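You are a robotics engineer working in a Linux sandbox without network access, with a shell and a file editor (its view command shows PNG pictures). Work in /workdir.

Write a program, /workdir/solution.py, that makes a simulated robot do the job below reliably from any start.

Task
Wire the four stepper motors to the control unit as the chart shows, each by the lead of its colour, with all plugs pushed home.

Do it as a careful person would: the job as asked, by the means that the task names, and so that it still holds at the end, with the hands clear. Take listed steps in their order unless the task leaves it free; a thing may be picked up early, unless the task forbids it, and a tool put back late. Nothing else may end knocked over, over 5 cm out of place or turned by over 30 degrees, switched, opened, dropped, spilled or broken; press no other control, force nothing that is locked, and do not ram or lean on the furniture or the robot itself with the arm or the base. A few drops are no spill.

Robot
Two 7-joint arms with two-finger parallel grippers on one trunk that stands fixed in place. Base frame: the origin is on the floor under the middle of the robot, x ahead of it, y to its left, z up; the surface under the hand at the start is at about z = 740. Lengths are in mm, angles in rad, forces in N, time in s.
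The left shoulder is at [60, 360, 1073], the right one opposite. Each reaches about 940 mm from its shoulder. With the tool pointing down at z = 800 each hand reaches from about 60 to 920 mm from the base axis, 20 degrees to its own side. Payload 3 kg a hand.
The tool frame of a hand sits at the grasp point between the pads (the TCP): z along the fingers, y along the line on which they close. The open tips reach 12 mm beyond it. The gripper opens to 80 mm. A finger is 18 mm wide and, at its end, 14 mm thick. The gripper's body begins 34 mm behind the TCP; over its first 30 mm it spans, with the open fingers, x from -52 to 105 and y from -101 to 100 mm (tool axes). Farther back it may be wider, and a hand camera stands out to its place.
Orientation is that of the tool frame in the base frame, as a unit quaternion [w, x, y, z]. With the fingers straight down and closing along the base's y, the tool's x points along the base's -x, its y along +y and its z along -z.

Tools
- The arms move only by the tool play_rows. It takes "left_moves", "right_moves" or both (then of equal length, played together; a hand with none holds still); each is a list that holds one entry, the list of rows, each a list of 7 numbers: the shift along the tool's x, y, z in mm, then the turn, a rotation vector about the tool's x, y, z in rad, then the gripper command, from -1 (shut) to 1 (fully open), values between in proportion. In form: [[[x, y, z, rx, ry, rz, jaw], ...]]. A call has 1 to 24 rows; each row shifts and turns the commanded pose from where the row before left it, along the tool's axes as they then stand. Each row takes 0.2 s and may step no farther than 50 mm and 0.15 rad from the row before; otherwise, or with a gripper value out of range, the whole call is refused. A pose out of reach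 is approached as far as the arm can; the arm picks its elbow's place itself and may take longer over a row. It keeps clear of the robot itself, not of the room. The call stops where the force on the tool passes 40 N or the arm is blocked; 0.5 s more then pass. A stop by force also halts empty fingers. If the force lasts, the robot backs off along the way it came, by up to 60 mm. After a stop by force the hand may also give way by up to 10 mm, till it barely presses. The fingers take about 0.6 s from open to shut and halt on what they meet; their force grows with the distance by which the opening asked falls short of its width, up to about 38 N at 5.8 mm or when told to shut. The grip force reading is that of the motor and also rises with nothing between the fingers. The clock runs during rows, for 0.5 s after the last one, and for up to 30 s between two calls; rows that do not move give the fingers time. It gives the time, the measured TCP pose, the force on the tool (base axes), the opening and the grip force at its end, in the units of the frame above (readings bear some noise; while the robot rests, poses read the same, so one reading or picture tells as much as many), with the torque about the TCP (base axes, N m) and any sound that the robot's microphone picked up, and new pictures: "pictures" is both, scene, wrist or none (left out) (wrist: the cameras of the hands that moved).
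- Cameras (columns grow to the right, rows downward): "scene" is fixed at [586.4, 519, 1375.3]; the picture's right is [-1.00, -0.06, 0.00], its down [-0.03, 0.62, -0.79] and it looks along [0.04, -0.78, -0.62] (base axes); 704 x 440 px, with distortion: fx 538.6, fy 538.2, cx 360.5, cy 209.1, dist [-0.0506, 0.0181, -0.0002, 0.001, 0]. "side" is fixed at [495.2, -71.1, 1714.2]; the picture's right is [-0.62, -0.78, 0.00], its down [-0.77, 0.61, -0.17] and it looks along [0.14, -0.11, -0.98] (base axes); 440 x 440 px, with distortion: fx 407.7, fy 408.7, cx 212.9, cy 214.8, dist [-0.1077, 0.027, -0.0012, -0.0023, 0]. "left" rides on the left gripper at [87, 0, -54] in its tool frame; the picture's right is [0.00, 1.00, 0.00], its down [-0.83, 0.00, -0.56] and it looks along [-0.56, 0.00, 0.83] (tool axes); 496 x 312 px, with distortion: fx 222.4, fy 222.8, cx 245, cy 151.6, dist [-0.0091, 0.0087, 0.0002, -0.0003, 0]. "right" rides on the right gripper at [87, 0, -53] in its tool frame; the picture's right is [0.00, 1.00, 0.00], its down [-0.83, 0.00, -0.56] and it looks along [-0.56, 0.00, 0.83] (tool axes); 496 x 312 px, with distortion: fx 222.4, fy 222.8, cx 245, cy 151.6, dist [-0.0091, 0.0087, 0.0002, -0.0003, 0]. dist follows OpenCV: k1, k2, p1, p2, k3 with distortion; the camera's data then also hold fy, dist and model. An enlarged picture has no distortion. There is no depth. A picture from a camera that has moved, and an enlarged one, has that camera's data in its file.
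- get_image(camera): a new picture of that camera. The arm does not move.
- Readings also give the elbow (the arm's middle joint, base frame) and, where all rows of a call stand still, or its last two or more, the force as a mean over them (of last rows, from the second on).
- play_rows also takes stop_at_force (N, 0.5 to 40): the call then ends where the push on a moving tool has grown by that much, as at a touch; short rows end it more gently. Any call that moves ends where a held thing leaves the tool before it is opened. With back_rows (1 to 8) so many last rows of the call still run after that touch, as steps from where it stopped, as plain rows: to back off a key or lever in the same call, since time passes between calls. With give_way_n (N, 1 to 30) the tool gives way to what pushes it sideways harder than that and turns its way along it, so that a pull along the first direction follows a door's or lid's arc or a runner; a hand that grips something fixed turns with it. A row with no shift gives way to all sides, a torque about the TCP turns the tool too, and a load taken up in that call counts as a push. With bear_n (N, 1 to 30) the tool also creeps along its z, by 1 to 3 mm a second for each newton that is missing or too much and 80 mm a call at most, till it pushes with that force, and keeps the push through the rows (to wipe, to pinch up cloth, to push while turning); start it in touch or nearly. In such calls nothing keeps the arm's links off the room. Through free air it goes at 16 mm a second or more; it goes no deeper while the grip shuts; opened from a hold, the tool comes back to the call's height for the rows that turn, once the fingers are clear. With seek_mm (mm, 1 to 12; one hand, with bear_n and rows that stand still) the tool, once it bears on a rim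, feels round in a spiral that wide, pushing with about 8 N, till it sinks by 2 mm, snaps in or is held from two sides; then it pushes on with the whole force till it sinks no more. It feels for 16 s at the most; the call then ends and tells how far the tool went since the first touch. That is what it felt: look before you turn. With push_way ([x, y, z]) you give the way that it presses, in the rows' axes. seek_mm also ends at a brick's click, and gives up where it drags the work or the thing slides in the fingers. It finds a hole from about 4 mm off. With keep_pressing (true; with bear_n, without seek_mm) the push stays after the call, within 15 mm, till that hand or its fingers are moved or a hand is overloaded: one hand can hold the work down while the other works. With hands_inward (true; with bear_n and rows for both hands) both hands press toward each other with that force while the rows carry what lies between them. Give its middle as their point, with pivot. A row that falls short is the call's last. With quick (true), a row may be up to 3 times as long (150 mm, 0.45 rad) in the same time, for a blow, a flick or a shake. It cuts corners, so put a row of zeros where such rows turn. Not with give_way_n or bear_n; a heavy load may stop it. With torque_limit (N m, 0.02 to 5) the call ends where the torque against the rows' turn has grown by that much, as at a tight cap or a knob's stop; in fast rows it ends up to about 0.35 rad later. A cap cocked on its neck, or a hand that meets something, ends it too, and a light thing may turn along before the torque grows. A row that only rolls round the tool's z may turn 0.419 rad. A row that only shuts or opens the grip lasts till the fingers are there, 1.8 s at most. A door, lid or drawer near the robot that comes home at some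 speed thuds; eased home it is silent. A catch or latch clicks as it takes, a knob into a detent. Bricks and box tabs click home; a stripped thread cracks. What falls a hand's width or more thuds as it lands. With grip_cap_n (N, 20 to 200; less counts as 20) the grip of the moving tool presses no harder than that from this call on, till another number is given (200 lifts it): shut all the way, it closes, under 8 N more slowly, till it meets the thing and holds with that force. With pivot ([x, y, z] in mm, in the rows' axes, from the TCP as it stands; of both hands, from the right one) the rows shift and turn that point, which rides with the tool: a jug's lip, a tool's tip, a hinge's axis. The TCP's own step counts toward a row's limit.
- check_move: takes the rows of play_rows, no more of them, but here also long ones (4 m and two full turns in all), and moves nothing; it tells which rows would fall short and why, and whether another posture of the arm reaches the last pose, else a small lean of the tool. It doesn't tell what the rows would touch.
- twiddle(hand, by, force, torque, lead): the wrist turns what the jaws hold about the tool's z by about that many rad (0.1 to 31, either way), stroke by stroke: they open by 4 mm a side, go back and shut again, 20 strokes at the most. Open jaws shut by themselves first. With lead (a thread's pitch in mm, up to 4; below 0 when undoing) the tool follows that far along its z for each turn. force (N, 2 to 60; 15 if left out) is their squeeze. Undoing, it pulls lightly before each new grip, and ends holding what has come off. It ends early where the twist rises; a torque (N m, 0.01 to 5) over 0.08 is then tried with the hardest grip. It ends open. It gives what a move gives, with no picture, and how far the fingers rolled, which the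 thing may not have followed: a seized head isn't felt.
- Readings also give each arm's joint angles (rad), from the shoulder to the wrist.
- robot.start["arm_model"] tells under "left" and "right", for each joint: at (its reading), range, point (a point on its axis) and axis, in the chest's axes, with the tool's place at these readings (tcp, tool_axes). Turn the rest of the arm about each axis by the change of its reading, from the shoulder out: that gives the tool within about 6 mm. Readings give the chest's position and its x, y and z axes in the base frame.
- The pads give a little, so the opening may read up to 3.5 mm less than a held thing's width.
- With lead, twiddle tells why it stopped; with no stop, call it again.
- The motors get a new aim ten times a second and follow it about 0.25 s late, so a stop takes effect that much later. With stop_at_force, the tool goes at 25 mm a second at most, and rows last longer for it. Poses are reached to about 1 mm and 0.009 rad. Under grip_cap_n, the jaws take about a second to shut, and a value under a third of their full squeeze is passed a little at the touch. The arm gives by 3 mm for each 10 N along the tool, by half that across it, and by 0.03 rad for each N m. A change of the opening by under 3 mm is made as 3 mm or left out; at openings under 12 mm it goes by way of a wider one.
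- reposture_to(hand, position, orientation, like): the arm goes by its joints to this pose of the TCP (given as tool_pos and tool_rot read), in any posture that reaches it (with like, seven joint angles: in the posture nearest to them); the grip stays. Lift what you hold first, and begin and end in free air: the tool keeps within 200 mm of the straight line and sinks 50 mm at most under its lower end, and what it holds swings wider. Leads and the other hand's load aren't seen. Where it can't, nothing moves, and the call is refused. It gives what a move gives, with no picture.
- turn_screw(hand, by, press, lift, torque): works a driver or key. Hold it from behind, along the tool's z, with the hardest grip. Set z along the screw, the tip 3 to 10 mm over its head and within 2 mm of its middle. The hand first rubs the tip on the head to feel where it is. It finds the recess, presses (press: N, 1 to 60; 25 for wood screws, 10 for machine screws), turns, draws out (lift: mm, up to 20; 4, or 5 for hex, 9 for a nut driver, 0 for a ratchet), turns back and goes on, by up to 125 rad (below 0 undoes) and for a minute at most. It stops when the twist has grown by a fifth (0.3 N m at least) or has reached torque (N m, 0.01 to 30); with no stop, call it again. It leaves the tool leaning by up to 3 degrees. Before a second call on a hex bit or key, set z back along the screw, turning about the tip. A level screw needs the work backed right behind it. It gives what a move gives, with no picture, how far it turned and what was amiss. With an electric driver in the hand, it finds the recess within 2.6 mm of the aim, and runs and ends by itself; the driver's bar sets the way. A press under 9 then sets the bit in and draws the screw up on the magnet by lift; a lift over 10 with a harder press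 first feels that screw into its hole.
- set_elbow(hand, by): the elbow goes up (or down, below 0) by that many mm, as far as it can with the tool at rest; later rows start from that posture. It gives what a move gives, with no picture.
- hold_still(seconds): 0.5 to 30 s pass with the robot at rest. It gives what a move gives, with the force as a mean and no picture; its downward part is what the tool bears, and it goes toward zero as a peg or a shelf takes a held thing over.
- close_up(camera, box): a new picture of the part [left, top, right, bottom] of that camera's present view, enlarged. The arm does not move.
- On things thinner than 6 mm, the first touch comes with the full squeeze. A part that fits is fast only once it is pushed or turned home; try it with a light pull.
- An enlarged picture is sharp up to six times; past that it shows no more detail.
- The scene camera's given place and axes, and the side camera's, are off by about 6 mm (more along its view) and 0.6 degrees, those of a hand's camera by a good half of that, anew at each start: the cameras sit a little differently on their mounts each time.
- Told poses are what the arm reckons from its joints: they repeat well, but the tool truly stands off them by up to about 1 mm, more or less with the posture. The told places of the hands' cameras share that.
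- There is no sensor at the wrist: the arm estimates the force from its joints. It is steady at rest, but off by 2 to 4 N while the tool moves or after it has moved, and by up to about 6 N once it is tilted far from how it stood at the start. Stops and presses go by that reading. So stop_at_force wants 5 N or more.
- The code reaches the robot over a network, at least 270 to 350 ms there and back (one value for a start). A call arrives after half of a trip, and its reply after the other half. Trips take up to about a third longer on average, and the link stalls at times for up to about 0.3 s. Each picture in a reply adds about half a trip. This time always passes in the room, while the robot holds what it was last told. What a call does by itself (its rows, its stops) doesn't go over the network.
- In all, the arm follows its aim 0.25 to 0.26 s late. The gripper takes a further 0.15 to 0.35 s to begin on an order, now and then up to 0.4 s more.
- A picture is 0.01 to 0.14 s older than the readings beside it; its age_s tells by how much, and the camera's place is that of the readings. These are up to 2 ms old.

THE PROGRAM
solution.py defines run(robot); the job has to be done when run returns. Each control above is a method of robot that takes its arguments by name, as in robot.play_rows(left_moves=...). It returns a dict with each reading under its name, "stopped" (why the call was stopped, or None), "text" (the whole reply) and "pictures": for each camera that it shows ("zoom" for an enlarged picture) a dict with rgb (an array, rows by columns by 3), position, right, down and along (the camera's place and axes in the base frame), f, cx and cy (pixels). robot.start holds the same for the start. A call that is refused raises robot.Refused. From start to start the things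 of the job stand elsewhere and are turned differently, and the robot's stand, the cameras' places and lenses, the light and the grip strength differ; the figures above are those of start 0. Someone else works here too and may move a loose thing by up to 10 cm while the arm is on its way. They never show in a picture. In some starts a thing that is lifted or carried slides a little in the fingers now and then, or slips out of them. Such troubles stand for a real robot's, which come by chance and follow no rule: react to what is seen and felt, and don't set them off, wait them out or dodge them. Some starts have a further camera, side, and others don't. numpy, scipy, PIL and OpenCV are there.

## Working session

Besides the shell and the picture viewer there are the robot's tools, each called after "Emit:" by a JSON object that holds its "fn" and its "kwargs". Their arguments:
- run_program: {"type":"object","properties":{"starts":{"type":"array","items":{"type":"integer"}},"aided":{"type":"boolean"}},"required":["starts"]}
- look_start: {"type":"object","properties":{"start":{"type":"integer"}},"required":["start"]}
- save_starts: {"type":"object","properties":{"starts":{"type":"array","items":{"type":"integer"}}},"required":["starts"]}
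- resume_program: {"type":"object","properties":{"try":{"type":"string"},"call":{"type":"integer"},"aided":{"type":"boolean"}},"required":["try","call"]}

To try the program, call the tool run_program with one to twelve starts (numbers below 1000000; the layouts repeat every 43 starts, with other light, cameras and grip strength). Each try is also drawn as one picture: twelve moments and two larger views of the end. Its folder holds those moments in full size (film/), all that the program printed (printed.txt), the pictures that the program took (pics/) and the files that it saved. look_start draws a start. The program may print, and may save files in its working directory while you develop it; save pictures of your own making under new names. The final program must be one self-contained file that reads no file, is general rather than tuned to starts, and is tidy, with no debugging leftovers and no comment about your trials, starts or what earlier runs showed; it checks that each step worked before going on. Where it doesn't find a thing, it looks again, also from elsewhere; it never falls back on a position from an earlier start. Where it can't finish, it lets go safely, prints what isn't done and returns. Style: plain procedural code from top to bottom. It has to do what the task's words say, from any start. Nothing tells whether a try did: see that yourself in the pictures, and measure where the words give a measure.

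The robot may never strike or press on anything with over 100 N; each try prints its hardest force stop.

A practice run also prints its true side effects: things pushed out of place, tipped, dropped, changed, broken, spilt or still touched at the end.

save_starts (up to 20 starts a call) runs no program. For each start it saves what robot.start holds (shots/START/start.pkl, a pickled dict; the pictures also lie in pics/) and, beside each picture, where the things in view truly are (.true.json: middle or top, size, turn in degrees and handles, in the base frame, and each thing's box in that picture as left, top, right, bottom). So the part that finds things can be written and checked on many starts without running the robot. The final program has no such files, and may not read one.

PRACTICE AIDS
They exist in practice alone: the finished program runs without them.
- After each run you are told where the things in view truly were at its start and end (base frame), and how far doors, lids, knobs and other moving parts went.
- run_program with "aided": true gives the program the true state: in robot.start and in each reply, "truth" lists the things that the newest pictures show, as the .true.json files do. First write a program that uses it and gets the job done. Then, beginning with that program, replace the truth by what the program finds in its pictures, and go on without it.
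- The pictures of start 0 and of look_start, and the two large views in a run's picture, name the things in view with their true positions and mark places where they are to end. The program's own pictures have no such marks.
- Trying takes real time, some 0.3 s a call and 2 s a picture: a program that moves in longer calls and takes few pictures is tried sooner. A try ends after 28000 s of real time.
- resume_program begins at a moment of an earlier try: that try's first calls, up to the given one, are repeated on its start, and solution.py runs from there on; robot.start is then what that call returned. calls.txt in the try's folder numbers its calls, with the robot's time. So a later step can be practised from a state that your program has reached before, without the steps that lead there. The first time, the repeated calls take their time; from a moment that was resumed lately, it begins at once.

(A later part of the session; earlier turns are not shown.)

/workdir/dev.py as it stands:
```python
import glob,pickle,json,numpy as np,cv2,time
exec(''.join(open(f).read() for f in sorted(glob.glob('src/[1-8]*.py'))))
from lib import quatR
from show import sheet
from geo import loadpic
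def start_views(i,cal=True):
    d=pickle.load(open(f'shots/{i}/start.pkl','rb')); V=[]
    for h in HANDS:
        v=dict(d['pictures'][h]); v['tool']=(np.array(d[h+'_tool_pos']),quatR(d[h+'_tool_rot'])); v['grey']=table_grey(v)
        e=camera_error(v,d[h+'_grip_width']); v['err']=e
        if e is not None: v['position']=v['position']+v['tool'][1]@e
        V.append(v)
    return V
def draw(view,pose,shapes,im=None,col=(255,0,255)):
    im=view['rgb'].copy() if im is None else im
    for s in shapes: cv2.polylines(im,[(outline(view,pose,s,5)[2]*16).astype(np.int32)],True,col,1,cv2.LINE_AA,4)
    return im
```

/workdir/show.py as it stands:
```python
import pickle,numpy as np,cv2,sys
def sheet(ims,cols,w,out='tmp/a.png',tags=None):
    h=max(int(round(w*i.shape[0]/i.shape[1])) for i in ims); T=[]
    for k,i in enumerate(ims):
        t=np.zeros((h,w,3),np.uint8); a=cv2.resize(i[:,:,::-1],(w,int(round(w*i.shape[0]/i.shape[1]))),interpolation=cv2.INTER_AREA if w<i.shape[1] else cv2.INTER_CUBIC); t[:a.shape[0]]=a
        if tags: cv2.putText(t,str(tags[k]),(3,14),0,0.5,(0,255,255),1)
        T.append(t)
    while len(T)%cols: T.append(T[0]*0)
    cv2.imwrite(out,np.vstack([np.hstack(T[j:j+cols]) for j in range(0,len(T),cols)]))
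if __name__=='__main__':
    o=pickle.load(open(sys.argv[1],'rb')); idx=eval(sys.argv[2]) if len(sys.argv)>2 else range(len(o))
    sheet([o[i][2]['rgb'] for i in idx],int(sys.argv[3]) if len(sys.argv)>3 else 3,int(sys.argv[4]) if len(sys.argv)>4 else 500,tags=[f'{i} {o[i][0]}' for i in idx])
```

```bash
cd /workdir && cat src/7_handling.py src/9_run.py
```

```text
# ---------------------------------------------------------------- picking, dragging and plugging

PLUG_CORNERS = np.vstack([lattice((-26, 0), (-8, 8), (-6.5, 6.5)), [[NOSE_LENGTH, 0, 0]]])
MOUTH_CORNERS = lattice((0,), (-7, 7), (-5, 5))
PAD_MIDDLE = np.array([0., 0., 6.])
PAD_TOP = np.vstack([lattice(range(-5, 9), range(1, 9), (-5.7,)), lattice(range(-5, 9), (10.5,), (-7, -8.5))])


def see_plug(job, hand, colour, plug):
    """A loose plug's exact pose from close by, or None where it isn't there any more."""
    view = look_closely(job, hand, to_base(plug, PLUG_CORNERS), 9)
    fits = [fit_plug([view], colour, (plug[0], plug[1] @ turn("x", roll)), (3, 3, 2, 20, 10, 10), (5, 3, 2, 1, .5), .5)
            for roll in (0, 90)]
    pose, body_share, _ = max(fits, key=lambda fit: 2 * fit[1] + fit[2])
    log('  see',['%.2f %.2f'%f[1:] for f in fits],show(job,pose))
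    return upright(pose) if body_share > .5 else None


def see_cable(job, hand, colour, piece):
    """How far a piece of cable lies aside from where it is thought to be, or None where it isn't seen."""
    view = look_closely(job, hand, piece, 15)
    across = np.cross(UP, piece[-1] - piece[0])
    offsets = np.outer(np.arange(-9, 9.1, .5), across / np.linalg.norm(across))
    mask = blurred(colour_masks(view)[colour], pixels_per_mm(view, piece[0]))
    shows = sample(mask, project(view, piece + offsets[:, None])).mean(axis=1) - np.linalg.norm(offsets, axis=1) / 60
    log('  cable',offsets[shows.argmax()].round(1),round(shows.max(),2))
    return offsets[shows.argmax()] if shows.max() > .25 else None


def holds_plug(job, hand):
    return 14 < opening(job, hand) < 16.5


def see_held_plug(view, colour, held):
    """The pose of the held plug in tool axes, also if it has swivelled between the pads, or None."""
    fits = []
    for swivel in (0, -10, 10, -20, 20, -30, 30, -40, 40):
        guess = compose((PAD_MIDDLE, turn("y", swivel)), (held[0] - PAD_MIDDLE, held[1]))
        fits.append(fit_plug([view], colour, compose(view["tool"], guess), (4, 1, 3, 4, 8, 4), (3, 2, 1, .6, .4), .5))
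        if fits[-1][1] > .8:
            break
    pose, body_share, nose_share = max(fits, key=lambda fit: fit[1] + fit[2] / 6)
    held = compose(inverse(view["tool"]), pose)
    log('  held',held[0].round(1),Rotation.from_matrix(FINGERS_DOWN@held[1]).as_rotvec(degrees=True).round(1),round(body_share,2),round(nose_share,2))
    return held if body_share + nose_share / 6 > .6 else None


def see_socket(job, hand, colour, held, socket):
    """The held plug's pose in tool axes and the socket's pose, both from one picture; None for what isn't seen."""
    guess = socket_pose(job, socket)
    corners = to_base(compose(tool_pose(job, hand), held), PLUG_CORNERS), to_base(guess, MOUTH_CORNERS)
    view = look_closely(job, hand, np.vstack(corners), 4)
    pose, (share,) = fit_pose(guess, (1, 3, 3, .2, .2, .2),
                              lambda at, reach: rim_edges(view, at, reach, socket not in PORTS), (3.5, 2, 1, .5), .5)
    log('  socket',to_local(guess,pose[0]).round(1),round(share,2))
    return see_held_plug(view, colour, held), pose if share > .7 else None


def see_depth(job, hand, colour, mouth):
    """How far the body of the plug in a socket is past the mouth, seen from over it, or None."""
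    view = look_closely(job, hand, to_base(mouth, PLUG_CORNERS), 6)
    pose, body_share, _ = fit_plug([view], colour, mouth, (4, 1, .7, 3, 3, 3), (3, 2, 1, .5), .5)
    log('  seated',to_local(mouth,pose[0]).round(1),show(job,pose),round(body_share,2))
    return to_local(mouth, pose[0])[0] if body_share > .5 else None


def hover(job, hand, tool):
    """Bring an empty hand over a grasp, near enough for a close look. Returns whether nothing stopped it."""
    aim_jaws(job, hand, 44)
    return travel(job, hand, raised(tool, max(CLOSE_HEIGHT, tool[0][2] - TABLE_Z + 45)), CLEAR_HEIGHT, settle=2)


def come_down(job, hand, tool, width):
    """Lower the open fingers to a grasp, feeling the way at the end. Returns how far short they stay."""
    aim_jaws(job, hand, width)
    if (move(job, {hand: [raised(tool, CLOSE_HEIGHT), (tool[0] + 20 * UP, tool[1])]}, speed=70., settle=2)
            and move(job, {hand: [(tool[0] + 5 * UP, tool[1])]}, speed=12., stop_at_force=8)):
        move(job, {hand: [tool]}, speed=7., settle=1, stop_at_force=6)
    log('  down',(tool_pose(job,hand)[0]-tool[0]).round(1),force(job,hand),(job['readings']['stopped'] or '')[:60])
    return tool_pose(job, hand)[0][2] - tool[0][2]


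def snagged_side(job, hand):
    """The sign of the tool's y for the finger that a cable hangs on, or 0 if both are free."""
    tops = np.array([(PAD_TOP + [0, opening(job, hand) / 2, 0]) * [1, side, 1] for side in (-1, 1)])
    view = look_closely(job, hand, to_base(tool_pose(job, hand), np.vstack(tops)), 5)
    masks, pixels = colour_masks(view), project(view, to_base(view["tool"], tops))
    shares = sum(sample(np.float32(masks[colour]), pixels).mean(axis=1) for colour in LEADS)
    if shares.max() > 0: log('  SNAG',shares.round(2)) #DEV
    return (-1, 1)[shares.argmax()] if shares.max() > .04 else 0


def shed_cable(job, hand, side):
    """Away from the rig, roll the fingers outward till a cable slides off the one on this side, and come back."""
    start = tool_pose(job, hand)
    x, y, _ = to_local(job["rig"], start[0])
    place = to_base(job["rig"], [min(x, -120.), y, 110.])
    outward = turn("z", heading(place - SHOULDER[hand]))[:, 0]
    for yaw in sorted(range(-180, 180, 15), key=abs):
        level = place, turn("z", yaw) @ start[1]
        rolled = place, level[1] @ turn("x", -70 * side)
        if rolled[1][:, 2] @ outward > .5 and carry_margin(hand, start, level) > -10:
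            aim_jaws(job, hand, 56)
            move(job, {hand: [level, rolled]}, speed=60., settle=4)
            move(job, {hand: [level, start]}, speed=60., settle=2)
            return


def let_go(job, hand, width):
    """Open the fingers a little, take the hand straight up, and see that no cable has come along."""
    set_jaws(job, hand, width)
    rise(job, hand, CLOSE_HEIGHT)
    for _ in range(3):
        side = snagged_side(job, hand)
        if not side:
            return
        shed_cable(job, hand, side)


def put_down(job, hand):
    """Lay whatever the hand holds on the table, away from the rig."""
    place, rotation = tool_pose(job, hand)
    if opening(job, hand) > 1:
        x, y, height = to_local(job["rig"], place)
        clear = to_base(job["rig"], [np.clip(x, -170., -110.), y, height])
        move(job, {hand: [(clear, rotation), (np.append(clear[:2], TABLE_Z + 36), rotation)]}, speed=50.)
        move(job, {hand: [(np.append(clear[:2], TABLE_Z + 19), rotation)]}, speed=12., stop_at_force=6)
    let_go(job, hand, 26)


def tip_over(job, scene, hand, plug):
    """Roll a plug from its narrow side onto its wide one: one finger draws a top edge along, the other follows up.

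    It goes towards the middle of the table, or the other way if that has been tried.
    """
    middle, rotation = body_middle(plug), hand_rotation(heading(plug[1][:, 0]))
    way = rotation[:, 1] * np.sign(rotation[:, 1] @ (to_base(job["rig"], [-120, 0, 0]) - middle))
    way *= (-1) ** np.sum(distances(job["tried"], middle) < 30)
    touching = raised((middle - 4 * way, rotation), 8)[0] + 20 * UP
    path = [(touching + aside * way - down * UP, rotation) for aside, down in ((0, -1), (0, 1.5), (12, 2), (26, 2))]
    if passable(job, scene, hand, 13, path) and come_down(job, hand, path[0], 13) < 3:
        move(job, {hand: path[1:]}, speed=8., settle=1)
    log('  tipped',(way@job['rig'][1]).round(1))
    let_go(job, hand, 13)


def grip_plug(job, scene, step, socket):
    """Shut the fingers on a loose plug, fit for a socket if one is given. Returns the plug's pose, or None."""
    hand, end = step["hand"], step["end"]
    plug = see_plug(job, hand, end["colour"], end["plug"]) if hover(job, hand, step["tool"]) else None
    if plug is None:
        return None
    if plug[1][2, 2] < .6:
        tip_over(job, scene, hand, plug)
        return None
    grip = best_grip(job, scene, end, faced(plug, step.get("backwards")), socket, [hand])
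    if "tool" not in grip:
        log('  no grip')
        return None
    log('  grasp',round(grip['cost'],1),show(job,(grip['tool'][0],grip['tool'][1]@FINGERS_DOWN)))
    if come_down(job, hand, grip["tool"], grip["width"]) < 4:
        set_jaws(job, hand, 0)
    log('  shut',opening(job,hand),job['readings'][hand+'_grasp_force'])
    if holds_plug(job, hand):
        return plug
    let_go(job, hand, grip["width"])
    return None


def pinch_cable(job, scene, step):
    """Shut the fingers on a cable. Returns whether they hold it."""
    hand, tool = step["hand"], step["tool"]
    offset = see_cable(job, hand, step["colour"], step["piece"]) if hover(job, hand, tool) else None
    if offset is None or clearance(job, scene, (tool[0] + offset, tool[1]), step["width"]) < -1:
        return False
    come_down(job, hand, (tool[0] + offset - .5 * UP, tool[1]), step["width"])
    set_jaws(job, hand, 0)
    log('  pinch',opening(job,hand))
    if .6 < opening(job, hand) < 5.5:
        return True
    let_go(job, hand, step["width"])
    return False


def ease_off(job, hand, start):
    """Go back towards where a drag began, off any cable that has come taut round the fingers."""
    place, rotation = tool_pose(job, hand)
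    way = start[0] - place
    move(job, {hand: [(place + way * 45 / max(np.linalg.norm(way), 45.), rotation)]}, speed=40.)


def drag_clear(job, scene, step):
    """Take a lead by its cable or by a plug, draw it over the table and let go, with no cable round the fingers."""
    hand, path, width = step["hand"], step["path"], step["width"]
    if not (pinch_cable(job, scene, step) if "piece" in step else grip_plug(job, scene, step, None) is not None):
        return
    if not move(job, {hand: path}, speed=60., stop_at_force=9):
        log('  dragged',opening(job,hand),force(job,hand),job['readings']['stopped'])
        ease_off(job, hand, path[0])
    set_jaws(job, hand, width)
    if opening(job, hand) < width - 2.5:
        log('  JAM',opening(job,hand),width)
        set_jaws(job, hand, 0)
        ease_off(job, hand, path[0])
    let_go(job, hand, width)


def sighting_pose(job, socket, held, offset):
    """A tool pose from which the camera sees the socket over the held plug: the flatter its view, the lower."""
    return tool_for(socket_pose(job, socket), held, offset - 22 * max(0., held[1][2, 0] - .17) * UP)


def carry(job, step, plug):
    """Lift the gripped plug and bring it before its socket. Returns its pose in tool axes, or None."""
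    hand, colour, socket = step["hand"], step["colour"], step["socket"]
    tool = tool_pose(job, hand)
    held = held_pose(tool, plug)
    away = tool[0] - 16 * in_mouth(job, plug, socket) * job["rig"][1][:, 0], tool[1]
    if not move(job, {hand: [away, raised(away, CLOSE_HEIGHT)]}, speed=60., settle=1) or not holds_plug(job, hand):
        return None
    view = look_closely(job, hand, to_base(compose(tool_pose(job, hand), held), PLUG_CORNERS), 6)
    held = see_held_plug(view, colour, held)
    if held is None:
        return None
    goal = sighting_pose(job, socket, held, SIGHTING_OFFSETS[0])
    return held if travel(job, hand, goal, CLOSE_HEIGHT, speed=110., settle=3) else None


def push_along(job, hand, held, distance, **options):
    """Move the held plug slowly along its nose. Returns whether nothing stopped it."""
    count = int(abs(distance) / 1.5) + 1
    row = [*(held[1][:, 0] * distance / count).tolist(), 0., 0., 0., job["jaw"][hand]]
    return play(job, {hand: [row] * count + still_rows(job, hand, 1)}, **options)


def depth_in(job, hand, held, mouth):
    return to_local(mouth, compose(tool_pose(job, hand), held)[0])[0]


def push_home(job, hand, held, mouth):
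    """Feed the nose into the mouth and push till the plug snaps in, then ease off. Returns whether it did."""
    for depth, speed in ((-17, 25.), (-12.5, 8.)):
        move(job, {hand: [tool_for(mouth, held, [depth, 0, 0])]}, speed, settle=3)
    pre=to_local(mouth, compose(tool_pose(job, hand), held)[0]).round(1) #DEV
    free = push_along(job, hand, held, 5.5, stop_at_force=10)
    log('  enter',pre,free,round(depth_in(job, hand, held, mouth),1),force(job,hand))
    if not free and depth_in(job, hand, held, mouth) < -8.5:
        play(job, {hand: still_rows(job, hand, 2)}, bear_n=10, seek_mm=3, push_way=held[1][:, 0].tolist())
        log('  seek',to_local(mouth, compose(tool_pose(job, hand), held)[0]).round(1),job['readings']['text'][-200:])
        if "snap" in job["readings"]["text"] or depth_in(job, hand, held, mouth) < -8.5:
            return "snap" in job["readings"]["text"]
    aim = depth_in(job, hand, held, mouth)
    for goal in (4., 7., 10.):
        free = push_along(job, hand, held, goal - aim)
        snapped, aim = "snap" in job["readings"]["text"], goal
        log('  push',goal,free,snapped,to_local(mouth, compose(tool_pose(job, hand), held)[0]).round(1),force(job,hand))
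        if snapped or not free:
            break
    if free:
        push_along(job, hand, held, min(0., depth_in(job, hand, held, mouth) + .7 - aim))
    return snapped


def can_seat(job, hand, held, socket):
    """Whether the hand gets the plug into its socket as it holds it now."""
    seated = tool_for(socket_pose(job, socket), held, [0, 0, 0])
    return holds_plug(job, hand) and reach_margin(hand, seated) > -3 and rig_clearance(job, seated, 22) > 0


def plug_in(job, scene, step):
    """Take a loose plug to its socket, push it home and let go."""
    hand, colour, socket = step["hand"], step["colour"], step["socket"]
    plug = grip_plug(job, scene, step, socket)
    if plug is None:
        return
    held = carry(job, step, plug)
    for offset in SIGHTING_OFFSETS:
        if held is None or not can_seat(job, hand, held, socket):
            break
        sighting = sighting_pose(job, socket, held, offset)
        if np.linalg.norm(sighting[0] - tool_pose(job, hand)[0]) > 3:
            move(job, {hand: [sighting]}, speed=25., settle=3)
        before, (held, mouth) = held, see_socket(job, hand, colour, held, socket)
        steady = held is not None and angle_between(before[1], held[1]) <= 4
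        if mouth is None or not steady or not can_seat(job, hand, held, socket):
            continue
        if push_home(job, hand, held, mouth):
            let_go(job, hand, 26)
            depth = see_depth(job, hand, colour, mouth)
            if depth is None or depth > -4.5:
                job["plugged"][socket] = {"colour": colour, "hand": hand, "from": tool_pose(job, hand),
                                          "mouth": mouth, "depth": depth}
            return
        push_along(job, hand, held, -18 - depth_in(job, hand, held, mouth))
    log('  put down',opening(job,hand))
    put_down(job, hand)


def check_seated(job):
    """Look once more at each plug that was pushed home, and strike off any that has come out since."""
    for socket, seat in sorted(job["plugged"].items(), key=lambda item: (item[1]["hand"], item[0])):
        hand = seat["hand"]
        clear_for(job, hand)
        aim_jaws(job, hand, 26)
        if seat["depth"] is not None and travel(job, hand, seat["from"], CLEAR_HEIGHT, settle=2):
            depth = see_depth(job, hand, seat["colour"], seat["mouth"])
            log('  recheck',socket,round(seat['depth'],1),depth and round(depth,1))
            if depth is None or depth < min(seat["depth"] - 2, -1.2):
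                del job["plugged"][socket]


# ---------------------------------------------------------------- the job

def all_plugged(job):
    return len(job["plugged"]) == 2 * len(LEADS)


def take_step(job, scene, step):
    """Carry out a step, and end with an empty hand also if the robot refuses a move on the way."""
    hand = step["hand"]
    log('DO','drag' if 'path' in step else 'plug',step['colour'],NAME.get(step.get('socket'),'HAUL'),hand,round(step['cost'],1),step.get('log',''))
    clear_for(job, hand)
    try:
        if "path" in step:
            drag_clear(job, scene, step)
        else:
            plug_in(job, scene, step)
    except job["robot"].Refused as refusal:
        print(f"A move was refused: {refusal}")
        if job["jaw"][hand] == -1:
            put_down(job, hand)
    job["tried"].append(step["tool"][0])


def wire_up(job):
    """Survey the table and take the best step, over and over, till all plugs are home or nothing helps."""
    idle = 0
    for _ in range(MOST_STEPS):
        scene = survey(job)
        dump(job,'s%02d'%_,scene); log('==',_,'t',job['readings']['t'],*[NAME[s] for s in job['plugged']]) #DEV
        step = choose_step(job, scene)
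        idle = 0 if step else idle + 1
        if step:
            take_step(job, scene, step)
        if all_plugged(job):
            check_seated(job)
        if all_plugged(job) or idle == MOST_IDLE_SURVEYS:
            return


def report(job):
    """Print what isn't done."""
    if "wiring" not in job:
        print("Not done: no lead is plugged in, as the rig or its chart could not be made out.")
        return
    for colour in LEADS:
        for socket in free_sockets(job, colour):
            print(f"Not done: the {colour} lead is not plugged into its {'port' if socket in PORTS else 'motor'}.")
    if all_plugged(job):
        print("All four motors are wired, with all plugs pushed home.")


def run(robot):
    job = new_job(robot)
    try:
        if find_cameras_and_rig(job) and read_wiring(job):
            wire_up(job)
    except robot.Refused as refusal:
        print(f"A move was refused: {refusal}")
    for hand in HANDS:
        with contextlib.suppress(robot.Refused):
            park(job, hand)
    report(job)
```

```bash
cd /workdir && cat src/5b_survey.py; cat t5.py; cat t4.py
```

```text
# ---------------------------------------------------------------- surveying the leads

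def survey_views(job, stops):
    """Pictures of the table in front of the rig. A stop gives both hands' place in rig axes and their tilt."""
    for hand in HANDS:
        withdraw(job, hand)
    views = []
    for x, y, height, tilt in stops:
        views += look_from(job, {hand: compose(job["rig"], (np.array([x, y + 165. * SIDE[hand], height]),
                                                            hand_rotation(0, tilt))) for hand in HANDS})
    return views


def visible(view, pixels):
    """Whether pixels lie in a hand camera's picture, off the open fingers."""
    return in_picture(view, pixels, 1) & ((pixels[..., 1] < 200) | (abs(pixels[..., 0] - view["cx"]) < 70))


def mean_over_views(views, layer, points):
    total, count = 0., 0.
    for view in views:
        pixels = project(view, points)
        seen = visible(view, pixels)
        total, count = total + seen * sample(view["layers"][layer], pixels), count + seen
    return total / np.maximum(count, 2)


def read_table(job, views):
    """Find the table's front edge and any yellow line that is painted on it."""
    for view in views:
        saturation = hsv(view, 1)[1]
        view["layers"] = {"yellow": np.float32(colour_masks(view)["yellow"]), "floor": np.float32(saturation > .3)}
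    xs, ys = np.arange(-265., -10), np.arange(-400., 400)
    points = to_base(job["rig"], lattice(xs, ys, (0,)))
    floor = np.percentile(mean_over_views(views, "floor", points).reshape(len(xs), -1)[:, 150:600], 15, axis=1) > .3
    floor &= xs < -100
    job["table_edge"] = xs[floor].max() if floor.any() else xs[0]
    yellow = mean_over_views(views, "yellow", points).reshape(len(xs), -1)[xs > job["table_edge"]]
    painted = ndimage.binary_opening(np.median(yellow, axis=0) > .3, np.ones(9))
    job["paint"] = ys[ndimage.binary_dilation(painted, np.ones(9))]


def add_layers(job, view):
    """Give a view the maps that the search for plugs and cables reads."""
    hue, saturation, value = hsv(view, .6)
    masks = dict(colour_masks(view), dark=value < .55)
    if len(job["paint"]):
        line = lattice(np.arange(job["table_edge"], 150, .5), np.arange(job["paint"][0], job["paint"][-1], .5), (0,))
        pixels = project(view, to_base(job["rig"], line)).round().astype(int)
        pixels = pixels[in_picture(view, pixels)]
        masks["yellow"][pixels[:, 1], pixels[:, 0]] = False
    view["layers"] = {name: blurred(mask, .8) for name, mask in masks.items()}
    for colour in LEADS:
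        tint = np.exp(-(wrap(hue - HUES[colour]) / (22 if colour == "green" else 13)) ** 2)
        tint *= np.clip((saturation - .15) / .45, 0, 1) * (value > .25)
        view["layers"]["thin " + colour] = np.minimum(1.4 * cv2.morphologyEx(
            blurred(tint, 1.2), cv2.MORPH_TOPHAT, cv2.getStructuringElement(cv2.MORPH_ELLIPSE, (13, 13))), 1)
        view["layers"]["thick " + colour] = blurred(masks[colour], 3)


def lumps(job, views, colour):
    """Places in front of the rig where the views agree on something of this colour that is thicker than a cable."""
    grid = lattice(np.arange(job["table_edge"] + 8, 4, 4), np.arange(-440, 380, 4), np.arange(7, 60, 5))
    points = to_base(job["rig"], grid)
    thickness = mean_over_views(views, "thick " + colour, points)
    points = points[np.argsort(-thickness)[:np.sum(thickness > .55)]]
    middles = []
    while len(points):
        middles.append(points[0])
        points = points[np.linalg.norm((points - points[0]) * [1, 1, .6], axis=1) > 14]
    return middles


def body_middle(plug):
    return to_base(plug, [-13, 0, 0])


def upright(plug):
    """Of a plug's two poses that look the same, the one with its z up."""
    return plug if plug[1][2, 2] >= 0 else (plug[0], plug[1] @ turn("x", 180))


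def socket_pose(job, socket):
    return compose(job["rig"], (np.array([1., socket, SOCKET_Z]), np.eye(3)))


def free_sockets(job, colour):
    return [socket for socket in job["wiring"][colour] if socket not in job["plugged"]]


def plug_likeness(views, colour, centres, rotations):
    """How well the views show a loose plug with its body's middle at each centre, turned in each way."""
    parts = ((colour, 1., lattice((-10, 0, 10), (-5, 5), (0,))), ("white", .6, lattice((19, 21), (-3, 3), (2,))),
             ("dark", .25, lattice((-17, -20), (0,), (1,))), (colour, -.6, lattice((-8, 8), (-16, 16), (0,))))
    axes = rotations.transpose(0, 2, 1)
    return sum(weight * mean_over_views(views, layer, centres[:, None, None] + points @ axes).mean(axis=-1)
               for layer, weight, points in parts)


def fit_plug(views, colour, guess, spread, reaches, noise):
    """A plug's pose, and the share of its body's and its nose's outline that fits."""
    pose, shares = fit_pose(guess, spread, lambda at, reach: [
        edge for view in views for edge in plug_edges(view, at, reach, colour)], reaches, noise)
    return pose, np.mean(shares[::2]), np.mean(shares[1::2])


def plug_near(views, colour, middle, yaws):
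    """The plug that fits best near a place, and how sure that is, from 0 to about 3."""
    rotations = np.array([turn("z", yaw) @ turn("y", pitch) for yaw in yaws for pitch in (-25, 0, 25)])
    centres = middle + lattice(*[(-4, 0, 4)] * 3)
    centres[:, 2] = np.maximum(centres[:, 2], TABLE_Z + 6.5)
    likeness = plug_likeness(views, colour, centres, rotations) - .05 * abs(rotations[:, 2, 0])
    i, k = np.unravel_index(likeness.argmax(), likeness.shape)
    guess = centres[i] + 13 * rotations[k][:, 0], rotations[k]
    near = [view for view in views if visible(view, project(view, to_base(guess, [[10, 0, 0], [-26, 0, 0]]))).all()]
    if likeness[i, k] < .9 or not near:
        return guess, likeness[i, k]
    pose, body_share, nose_share = fit_plug(near, colour, guess, (4, 4, 4, 12, 12, 12), (5, 4, 3, 2), .7)
    likeness = plug_likeness(views, colour, body_middle(pose)[None], pose[1][None])[0, 0]
    return upright(pose), likeness + body_share + nose_share / 2


def trace_cable(views, colour, plug):
    """Follow a cable from a plug's tail for its whole length. Returns its points and how well they show."""
    bends = np.radians(lattice((-26, -14, -6, 0, 6, 14, 26), (-14, -6, 0, 6, 14)))
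    paths = to_base(plug, TAIL_END + lattice((0,), (-2, 0, 2), (-2, 0, 2)))[:, None]
    angles = np.tile([np.arctan2(-plug[1][1, 0], -plug[1][0, 0]), np.arcsin(-plug[1][2, 0])], (len(paths), 1))
    scores = np.zeros(len(paths))
    for _ in range(CABLE_STEPS):
        parents = np.repeat(np.arange(len(paths)), len(bends))
        yaw, climb = (angles[:, None] + bends).reshape(-1, 2).T
        ends = paths[parents, -1] + CABLE_STEP * np.column_stack([np.cos(yaw) * np.cos(climb),
                                                                  np.sin(yaw) * np.cos(climb), np.sin(climb)])
        totals = (scores[parents] + mean_over_views(views, "thin " + colour, ends) - .3 * climb ** 2
                  - np.tile(bends ** 2 @ [1, 2], len(paths)) - .1 * np.maximum(TABLE_Z + 1 - ends[:, 2], 0))
        order = np.argsort(-totals)[:2000]
        cells = np.column_stack([ends / 1.5, 4 * yaw, 4 * climb])[order].round()
        keep = order[np.sort(np.unique(cells, axis=0, return_index=True)[1])[:120]]
        paths = np.concatenate([paths[parents[keep]], ends[keep, None]], axis=1)
        angles, scores = np.column_stack([yaw, climb])[keep], totals[keep]
    return np.maximum(paths[0], [-np.inf, -np.inf, TABLE_Z + 2]), scores[0] / CABLE_STEPS


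def joined(first, second):
    """One cable from the first halves of its traces from either end."""
    return np.vstack([first[:CABLE_STEPS // 2 + 1], second[CABLE_STEPS // 2::-1]])


def shows_in(job, views, colour, socket):
    """For each view that has a socket in sight, how much of a plug of this colour it shows there."""
    points = to_base(socket_pose(job, socket), lattice((-22, -16, -10), (-4, 4), (0,)))
    return [sample(view["layers"][colour], project(view, points)).mean() for view in views
            if visible(view, project(view, points)).all()]


def read_lead(job, views, colour):
    """A lead's cable and its loose ends, each with its plug's pose, the cable from there on, and the other plug."""
    seated = [socket_pose(job, socket) for socket in job["wiring"][colour] if socket in job["plugged"]]
    taken = [body_middle(socket_pose(job, socket)) for socket in job["plugged"]]
    if len(seated) == 2:
        return joined(*(trace_cable(views, colour, plug)[0] for plug in seated)), []
    stuck = [socket_pose(job, socket) for socket in free_sockets(job, colour)
             if np.mean(shows_in(job, views, colour, socket) or [0]) > .7]
    found = [(shifted(plug, np.r_[-2., np.zeros(5)]), 5.) for plug in stuck]
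    taken += [body_middle(plug) for plug in stuck]
    for middle in lumps(job, views, colour):
        if nearest(middle, taken + [body_middle(plug) for plug, _ in found]) > 14:
            plug, sure = plug_near(views, colour, middle, range(0, 360, 12))
            if sure > 2 and nearest(body_middle(plug), taken) > 15:
                found.append((plug, sure))
    if not seated and not found:
        return np.zeros((0, 3)), []
    first = seated[0] if seated else max(found, key=lambda pair: pair[1])[0]
    cable, shows = trace_cable(views, colour, first)
    way = (cable[-2] - cable[-5]) / np.linalg.norm(cable[-2] - cable[-5])
    middle = cable[-1] + 22 * way
    traced = plug_near(views, colour, middle, heading(way) + np.arange(-36, 37, 12))
    doubles_back = np.mean(distances(cable[-20:] * [1, 1, 0], cable[:-30] * [1, 1, 0]) < 4) > .5
    if not doubles_back and nearest(body_middle(traced[0]), taken) > 15:
        found.append(traced)
    second, sure = max((pair for pair in found if nearest(body_middle(pair[0]), body_middle(first)) > 12),
                       key=lambda pair: pair[1] + (nearest(body_middle(pair[0]), middle) < 25), default=(traced[0], 0))
    if sure > 1.7:
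        cable = joined(cable, trace_cable(views, colour, second)[0])
    ends = [] if seated else [{"colour": colour, "plug": first, "other": second, "cable": cable, "seen": True}]
    if sure > 1.7 or shows > .45 and not doubles_back and to_local(job["rig"], middle)[0] > job["table_edge"] + 15:
        ends.append({"colour": colour, "plug": second, "other": first, "cable": cable[::-1], "seen": sure > 1.7})
    return cable, ends


def overhang(job, views, colour):
    """A piece of this colour's cable that runs to the table's front edge, or None."""
    ways = np.array([turn("z", yaw)[:, 0] for yaw in range(-50, 51, 10)])
    starts = lattice((job["table_edge"] + 5,), np.arange(-400, 300, 1.5), (2, 6, 10))
    pieces = to_base(job["rig"], starts[:, None, None] + ways[:, None] * np.arange(0, 25, 3)[:, None]).reshape(-1, 9, 3)
    shows = mean_over_views(views, "thin " + colour, pieces).mean(axis=1)
    log('   overhang',colour,shows.max().round(2),to_local(job['rig'],pieces[shows.argmax(),4]).round())
    return pieces[shows.argmax()] if shows.max() > .5 else None


def account_for_seated(job, views):
    """Strike off any seated plug that the views no longer show, and hide the others from the search for loose ones."""
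    for socket, seat in list(job["plugged"].items()):
        plug, colour = socket_pose(job, socket), seat["colour"]
        if max(shows_in(job, views, colour, socket) or [1]) < .1:
            log('  MISSING',socket)
            del job["plugged"][socket]
            continue
        for view, layer in itertools.product(views, (colour, "thick " + colour)):
            cv2.fillConvexPoly(view["layers"][layer], np.int32(outline(view, plug, BODY, 5.)[2].round()), 0.)


def unbroken(views, colour, piece):
    """How well a cable's colour shows along a short piece at its worst: little where another cable lies on it."""
    shares = []
    for view in views:
        pixels = project(view, piece)
        if visible(view, pixels).all():
            normal = (pixels[-1] - pixels[0]) @ [[0, 1], [-1, 0]]
            band = pixels + np.linspace(-2.5, 2.5, 11)[:, None, None] * normal / np.linalg.norm(normal)
            profile = sample(balanced(view) @ CHROMA[colour], band).max(axis=0)
            shares.append(profile.min() / max(np.median(profile), .05))
    return np.mean(shares) if shares else 1.


def covered_leads(views, cables):
    """Of these cables by colour, the ones that another of them lies on."""
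    covered = set()
    for pair in itertools.combinations(cables, 2):
        lines = [resampled(cables[colour], 4 * CABLE_STEPS) for colour in pair]
        gaps = np.linalg.norm(lines[0][:, None, :2] - lines[1][:, :2], axis=2)
        crossings, count = ndimage.label(gaps < 2.5, np.ones((3, 3)))
        for indices in ndimage.minimum_position(gaps, crossings, range(1, count + 1)):
            share, colour = min((unbroken(views, colour, line[max(index - 10, 0):index + 11]), colour)
                                for colour, line, index in zip(pair, lines, indices))
            if share < .6:
                covered.add(colour)
    return covered


def find_nuts(job, views, ends):
    """The middles of the blue levelling nuts that stand on the table, at half their height."""
    grid = np.arange(job["table_edge"], 0, 2.), np.arange(-440., 440, 2.)
    points = to_base(job["rig"], lattice(*grid, (NUT_HEIGHT / 2,))).reshape(*map(len, grid), 3)
    disc = np.hypot(*np.mgrid[-18:19:2, -18:19:2]) <= NUT_RADIUS
    cover = ndimage.convolve(mean_over_views(views, "blue", points + 3 * UP), disc / disc.sum(), mode="constant")
    middles = points[(cover > .76) & (cover == ndimage.maximum_filter(cover, 15))]
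    return middles[distances(middles, [body_middle(end["plug"]) for end in ends if end["colour"] == "blue"]) > 20]


def read_scene(job, views):
    """The leads' cables by colour, their loose ends, those that lie under others or hang off, and the nuts."""
    if "paint" not in job:
        job["rig"] = refit_rig(views, job["rig"], (4, 3, 2)) or job["rig"]
        read_table(job, views)
    for view in views:
        add_layers(job, view)
    account_for_seated(job, views)
    scene = {"views": views, "cables": {}, "ends": [], "overhangs": {}}
    for colour in LEADS:
        cable, ends = read_lead(job, views, colour)
        scene["ends"] += ends
        piece = overhang(job, views, colour) if len(ends) < len(free_sockets(job, colour)) else None
        if piece is not None:
            scene["overhangs"][colour] = piece
        if len(cable):
            scene["cables"][colour] = cable
    scene["nuts"] = find_nuts(job, views, scene["ends"])
    scene["covered"] = covered_leads(views, {colour: cable for colour, cable in scene["cables"].items()
                                             if len(free_sockets(job, colour)) == 2})
    return scene


def plugs_seen(scene):
    return sum(end["seen"] for end in scene["ends"])


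def survey(job):
    """Find the leads. While a loose plug is missing, look again from other places."""
    scenes = []
    for stops in SURVEY_STOPS:
        scenes.append(read_scene(job, survey_views(job, stops)))
        if plugs_seen(scenes[-1]) + len(job["plugged"]) == 2 * len(LEADS):
            break
    return max(scenes, key=plugs_seen)


# t5.py RUN start:step... : replan offline with the present code (rereads the scene), draws the plan
from t4 import *
import os,dev
V='-v' in sys.argv
if not V: dev.log=lambda *a:None
ims=[];tags=[]
for f in [a for a in sys.argv[1:] if a[0]!='-']:
    if '/' not in f: run=f; continue
    run,f=f.split('/'); cache='tmp/c_%s_%s.pkl'%(run,f)
    if os.path.exists(cache) and '-r' not in sys.argv: job,sc,im=pickle.load(open(cache,'rb'))
    else:
        job,sc=load(run,f); job.setdefault('tried',[]); sc=read_scene(job,sc['views']); im=top(job,sc); del sc['views']; pickle.dump((job,sc,im),open(cache,'wb'))
    t=time.time(); st=choose_step(job,sc); d=st and '%s %s %s %.0f'%('drag' if 'path' in st else 'plug',st.get('socket'),st['hand'][0],st['cost'])
    print(run,f,'%.0fs'%(time.time()-t),d,st and st.get('log',''),sc['covered'] or '')
    px=lambda z:np.int32(np.stack([380-z.imag,20-z.real],-1))
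    if st and 'path' in st:
        st.setdefault('shape',np.zeros(2,complex)); cv2.polylines(im,[px(st['shape'])],False,(255,255,255),1); cv2.polylines(im,[px(st['shape'][:2])],False,(255,255,255),5)
        cv2.polylines(im,[px(flat(job,np.array([p[0] for p in st['path']])))],False,(255,0,255),2)
    if st: cv2.polylines(im,[px(flat(job,to_base(st['tool'],[[0,-22,0],[0,22,0]])))],False,(0,255,255),2)
    ims.append(im); tags.append('%s %s'%(f,d))
sheet(ims,2 if len(ims)<5 else 3,780 if len(ims)<5 else 540,tags=tags)
from dev import *
import sys,warnings; warnings.simplefilter('ignore')
WIRING={'red':('X','M1'),'green':('Y','M2'),'blue':('Z','M3'),'yellow':('E','M4')}
def ortho(job,views,z=3):
    g=to_base(job['rig'],lattice(np.arange(20,-270,-1.),np.arange(380,-400,-1.),(z,))).reshape(290,780,3)
    S=[]
    for v in views:
        p=project(v,g); im=cv2.remap(balanced(v),np.float32(p[...,0]),np.float32(p[...,1]),cv2.INTER_LINEAR); im[~visible(v,p)]=np.nan; S.append(im)
    return np.uint8(np.clip(np.nan_to_num(np.nanmedian(S,axis=0))*75,0,255))
COL=dict(red=(255,120,120),green=(120,255,120),blue=(140,170,255),yellow=(255,255,120))
def top(job,sc):
    im=ortho(job,sc['views']); px=lambda P:np.int32(np.stack([380-to_local(job['rig'],P)[...,1],20-to_local(job['rig'],P)[...,0]],-1))
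    for c in sc['cables']:
        if len(sc['cables'][c]): cv2.polylines(im,[px(sc['cables'][c])],False,COL[c],1)
    for e in sc['ends']:
        cv2.polylines(im,[px(to_base(e['plug'],[[10,0,0],[0,8,0],[-26,8,0],[-26,-8,0],[0,-8,0]]))],True,(255,255,255) if e['seen'] else (255,0,255),1)
    for t in sc.get('things',[]): cv2.circle(im,px(t).tolist(),4,(255,0,255),1)
    for t in sc.get('nuts',[]): cv2.circle(im,px(t).tolist(),17,(255,0,255),1)
    for s in job['plugged']: cv2.circle(im,px(socket_pose(job,s)[0]).tolist(),6,(255,255,255),-1)
    return im
def load(run,f,redo=False):
    job,sc=pickle.load(open('runs/%s_start%s/s%02d.pkl'%(run,f.split(':')[0],int(f.split(':')[1])),'rb'))[:2]; job.setdefault('wiring',WIRING)
    if 'socket_y' in job:
        Y=job.pop('socket_y'); job['plugged']={Y[k]:v for k,v in job['plugged'].items()}; job['wiring']={c:tuple(Y[k] for k in v) for c,v in job['wiring'].items()}
    return job,sc
if __name__=='__main__':
  ims=[]; redo='-r' in sys.argv; A=[a for a in sys.argv[2:] if a[0]!='-']
  for f in A:
    job,sc=load(sys.argv[1],f); t=time.time()
    if redo: sc=read_scene(job,sc['views']); print(f,round(time.time()-t,1))
    ims.append(top(job,sc))
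  sheet(ims,2 if len(A)<9 else 3,780 if len(A)<9 else 560,tags=A)
```

```bash
cd /workdir && export OMP_NUM_THREADS=1 && python3 lg.py 044 401 | head -60; python3 t4.py 044 401:0 401:3 401:4 401:5
```

```text
#### 401
0 Er; 1 M3l; 2 drag blue Z left 6.5 (13, 0, 25, 35, 10.0, '(-66 40 6|-104 0 0)')
3 drag blue Z left 2.2 (6, 180, 85, 35, 10.0, '(-65 66 6|-23 0 0)')
4 drag red X left 24.8 (8, 239, 130, -35, 55.0, '(-166 38 6|-90 0 0)')
5 Xl; 6 Zl; 7 plug green M2 right 25.6 | grasp 10.2 (-73 -108 18|73 -11 -12) seated 0.0
8 Yr; 9 M1l; 10 drag yellow M4 right 90.8 (5, 330, 50, 0, 10.0, '(-119 -74 6|76 0 0)')
11 M4r; 
```

View /workdir/tmp/a.png

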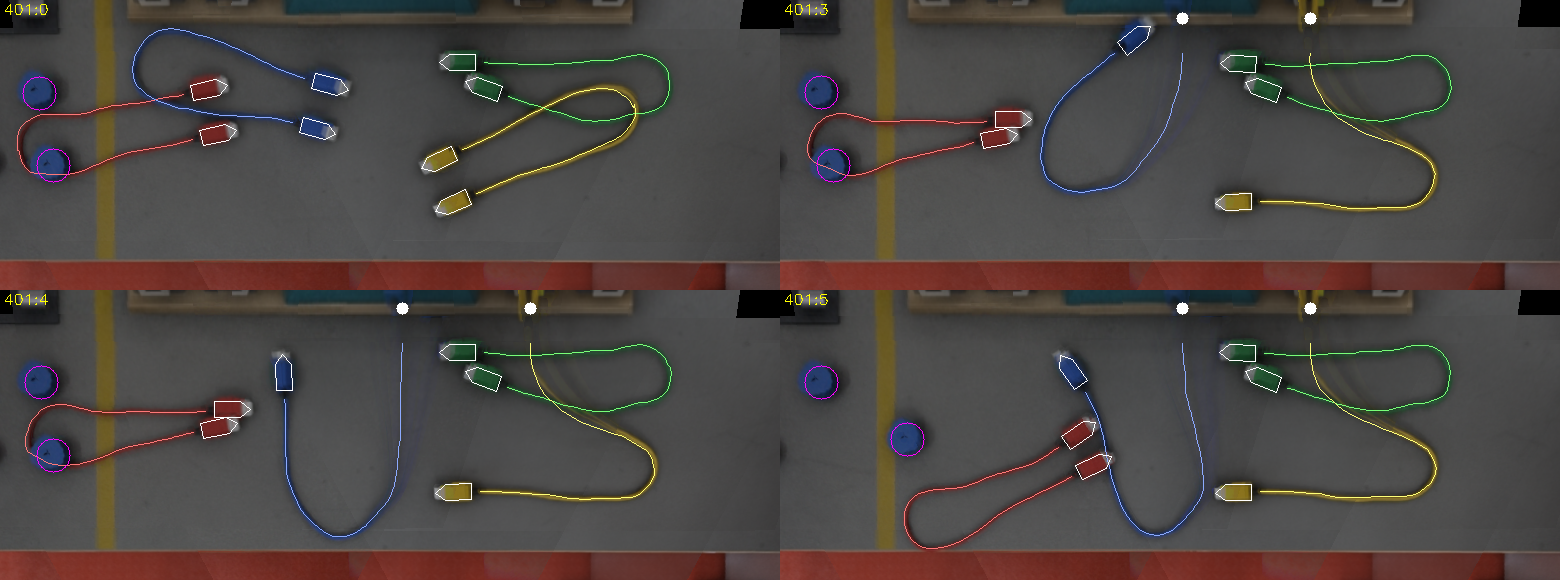

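```bash
cd /workdir && export OMP_NUM_THREADS=1 && cat pics_at.py; grep -n "^==\|^DO" runs/044_start401/log.txt | head -20; ls runs/044_start401 | head -30; python3 t4.py 044 270:0 270:3 270:4 358:4 358:5 272:4 272:5 315:5
```

```text
# pics_at.py RUN start t0 t1 [kind] : pictures taken between two robot times
import glob,os,cv2,sys
from show import sheet
r='runs/%s_start%s'%tuple(sys.argv[1:3]); t0,t1=map(float,sys.argv[3:5]); kind=sys.argv[5] if len(sys.argv)>5 else ''
P=[p for p in sorted(glob.glob(r+'/pics/*.png'),key=lambda p:int(os.path.basename(p).split('_')[0])) if not os.path.basename(p).startswith('000')]
pc=[c for c in (l.split() for l in open(r+'/calls.txt')) if c[3] in('get_image','close_up')]
sel=[(c,p) for c,p in zip(pc,P) if t0<=float(c[1])<=t1 and kind in p][:12]
sheet([cv2.imread(p)[...,::-1].copy() for c,p in sel],3,500,tags=[c[0]+' '+c[1] for c,p in sel])
11:== 0 t 22.9
13:DO plug yellow E right 10.2 
24:== 1 t 93.1 E
32:DO plug blue M3 left 19.5 
43:== 2 t 167.5 E M3
46:DO drag blue Z left 6.5 (13, 0, 25, 35, 10.0, '(-66 40 6|-104 0 0)')
50:== 3 t 223.0 E M3
53:DO drag blue Z left 2.2 (6, 180, 85, 35, 10.0, '(-65 66 6|-23 0 0)')
57:== 4 t 274.8 E M3
64:DO drag red X left 24.8 (8, 239, 130, -35, 55.0, '(-166 38 6|-90 0 0)')
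68:== 5 t 338.9 E M3
73:DO plug red X left 17.7 
84:== 6 t 403.5 E M3 X
86:DO plug blue Z left 2.3 
97:== 7 t 468.6 E M3 X Z
102:DO plug green M2 right 25.6 
113:== 8 t 533.9 E M3 X Z M2
115:DO plug green Y right 3.2 
126:== 9 t 596.9 E M3 X Z M2 Y
130:DO plug red M1 left 90.0 
calls.txt
film
film.png
log.txt
pics
printed.txt
s00.pkl
s01.pkl
s02.pkl
s03.pkl
s04.pkl
s05.pkl
s06.pkl
s07.pkl
s08.pkl
s09.pkl
s10.pkl
s11.pkl
solution.py
```

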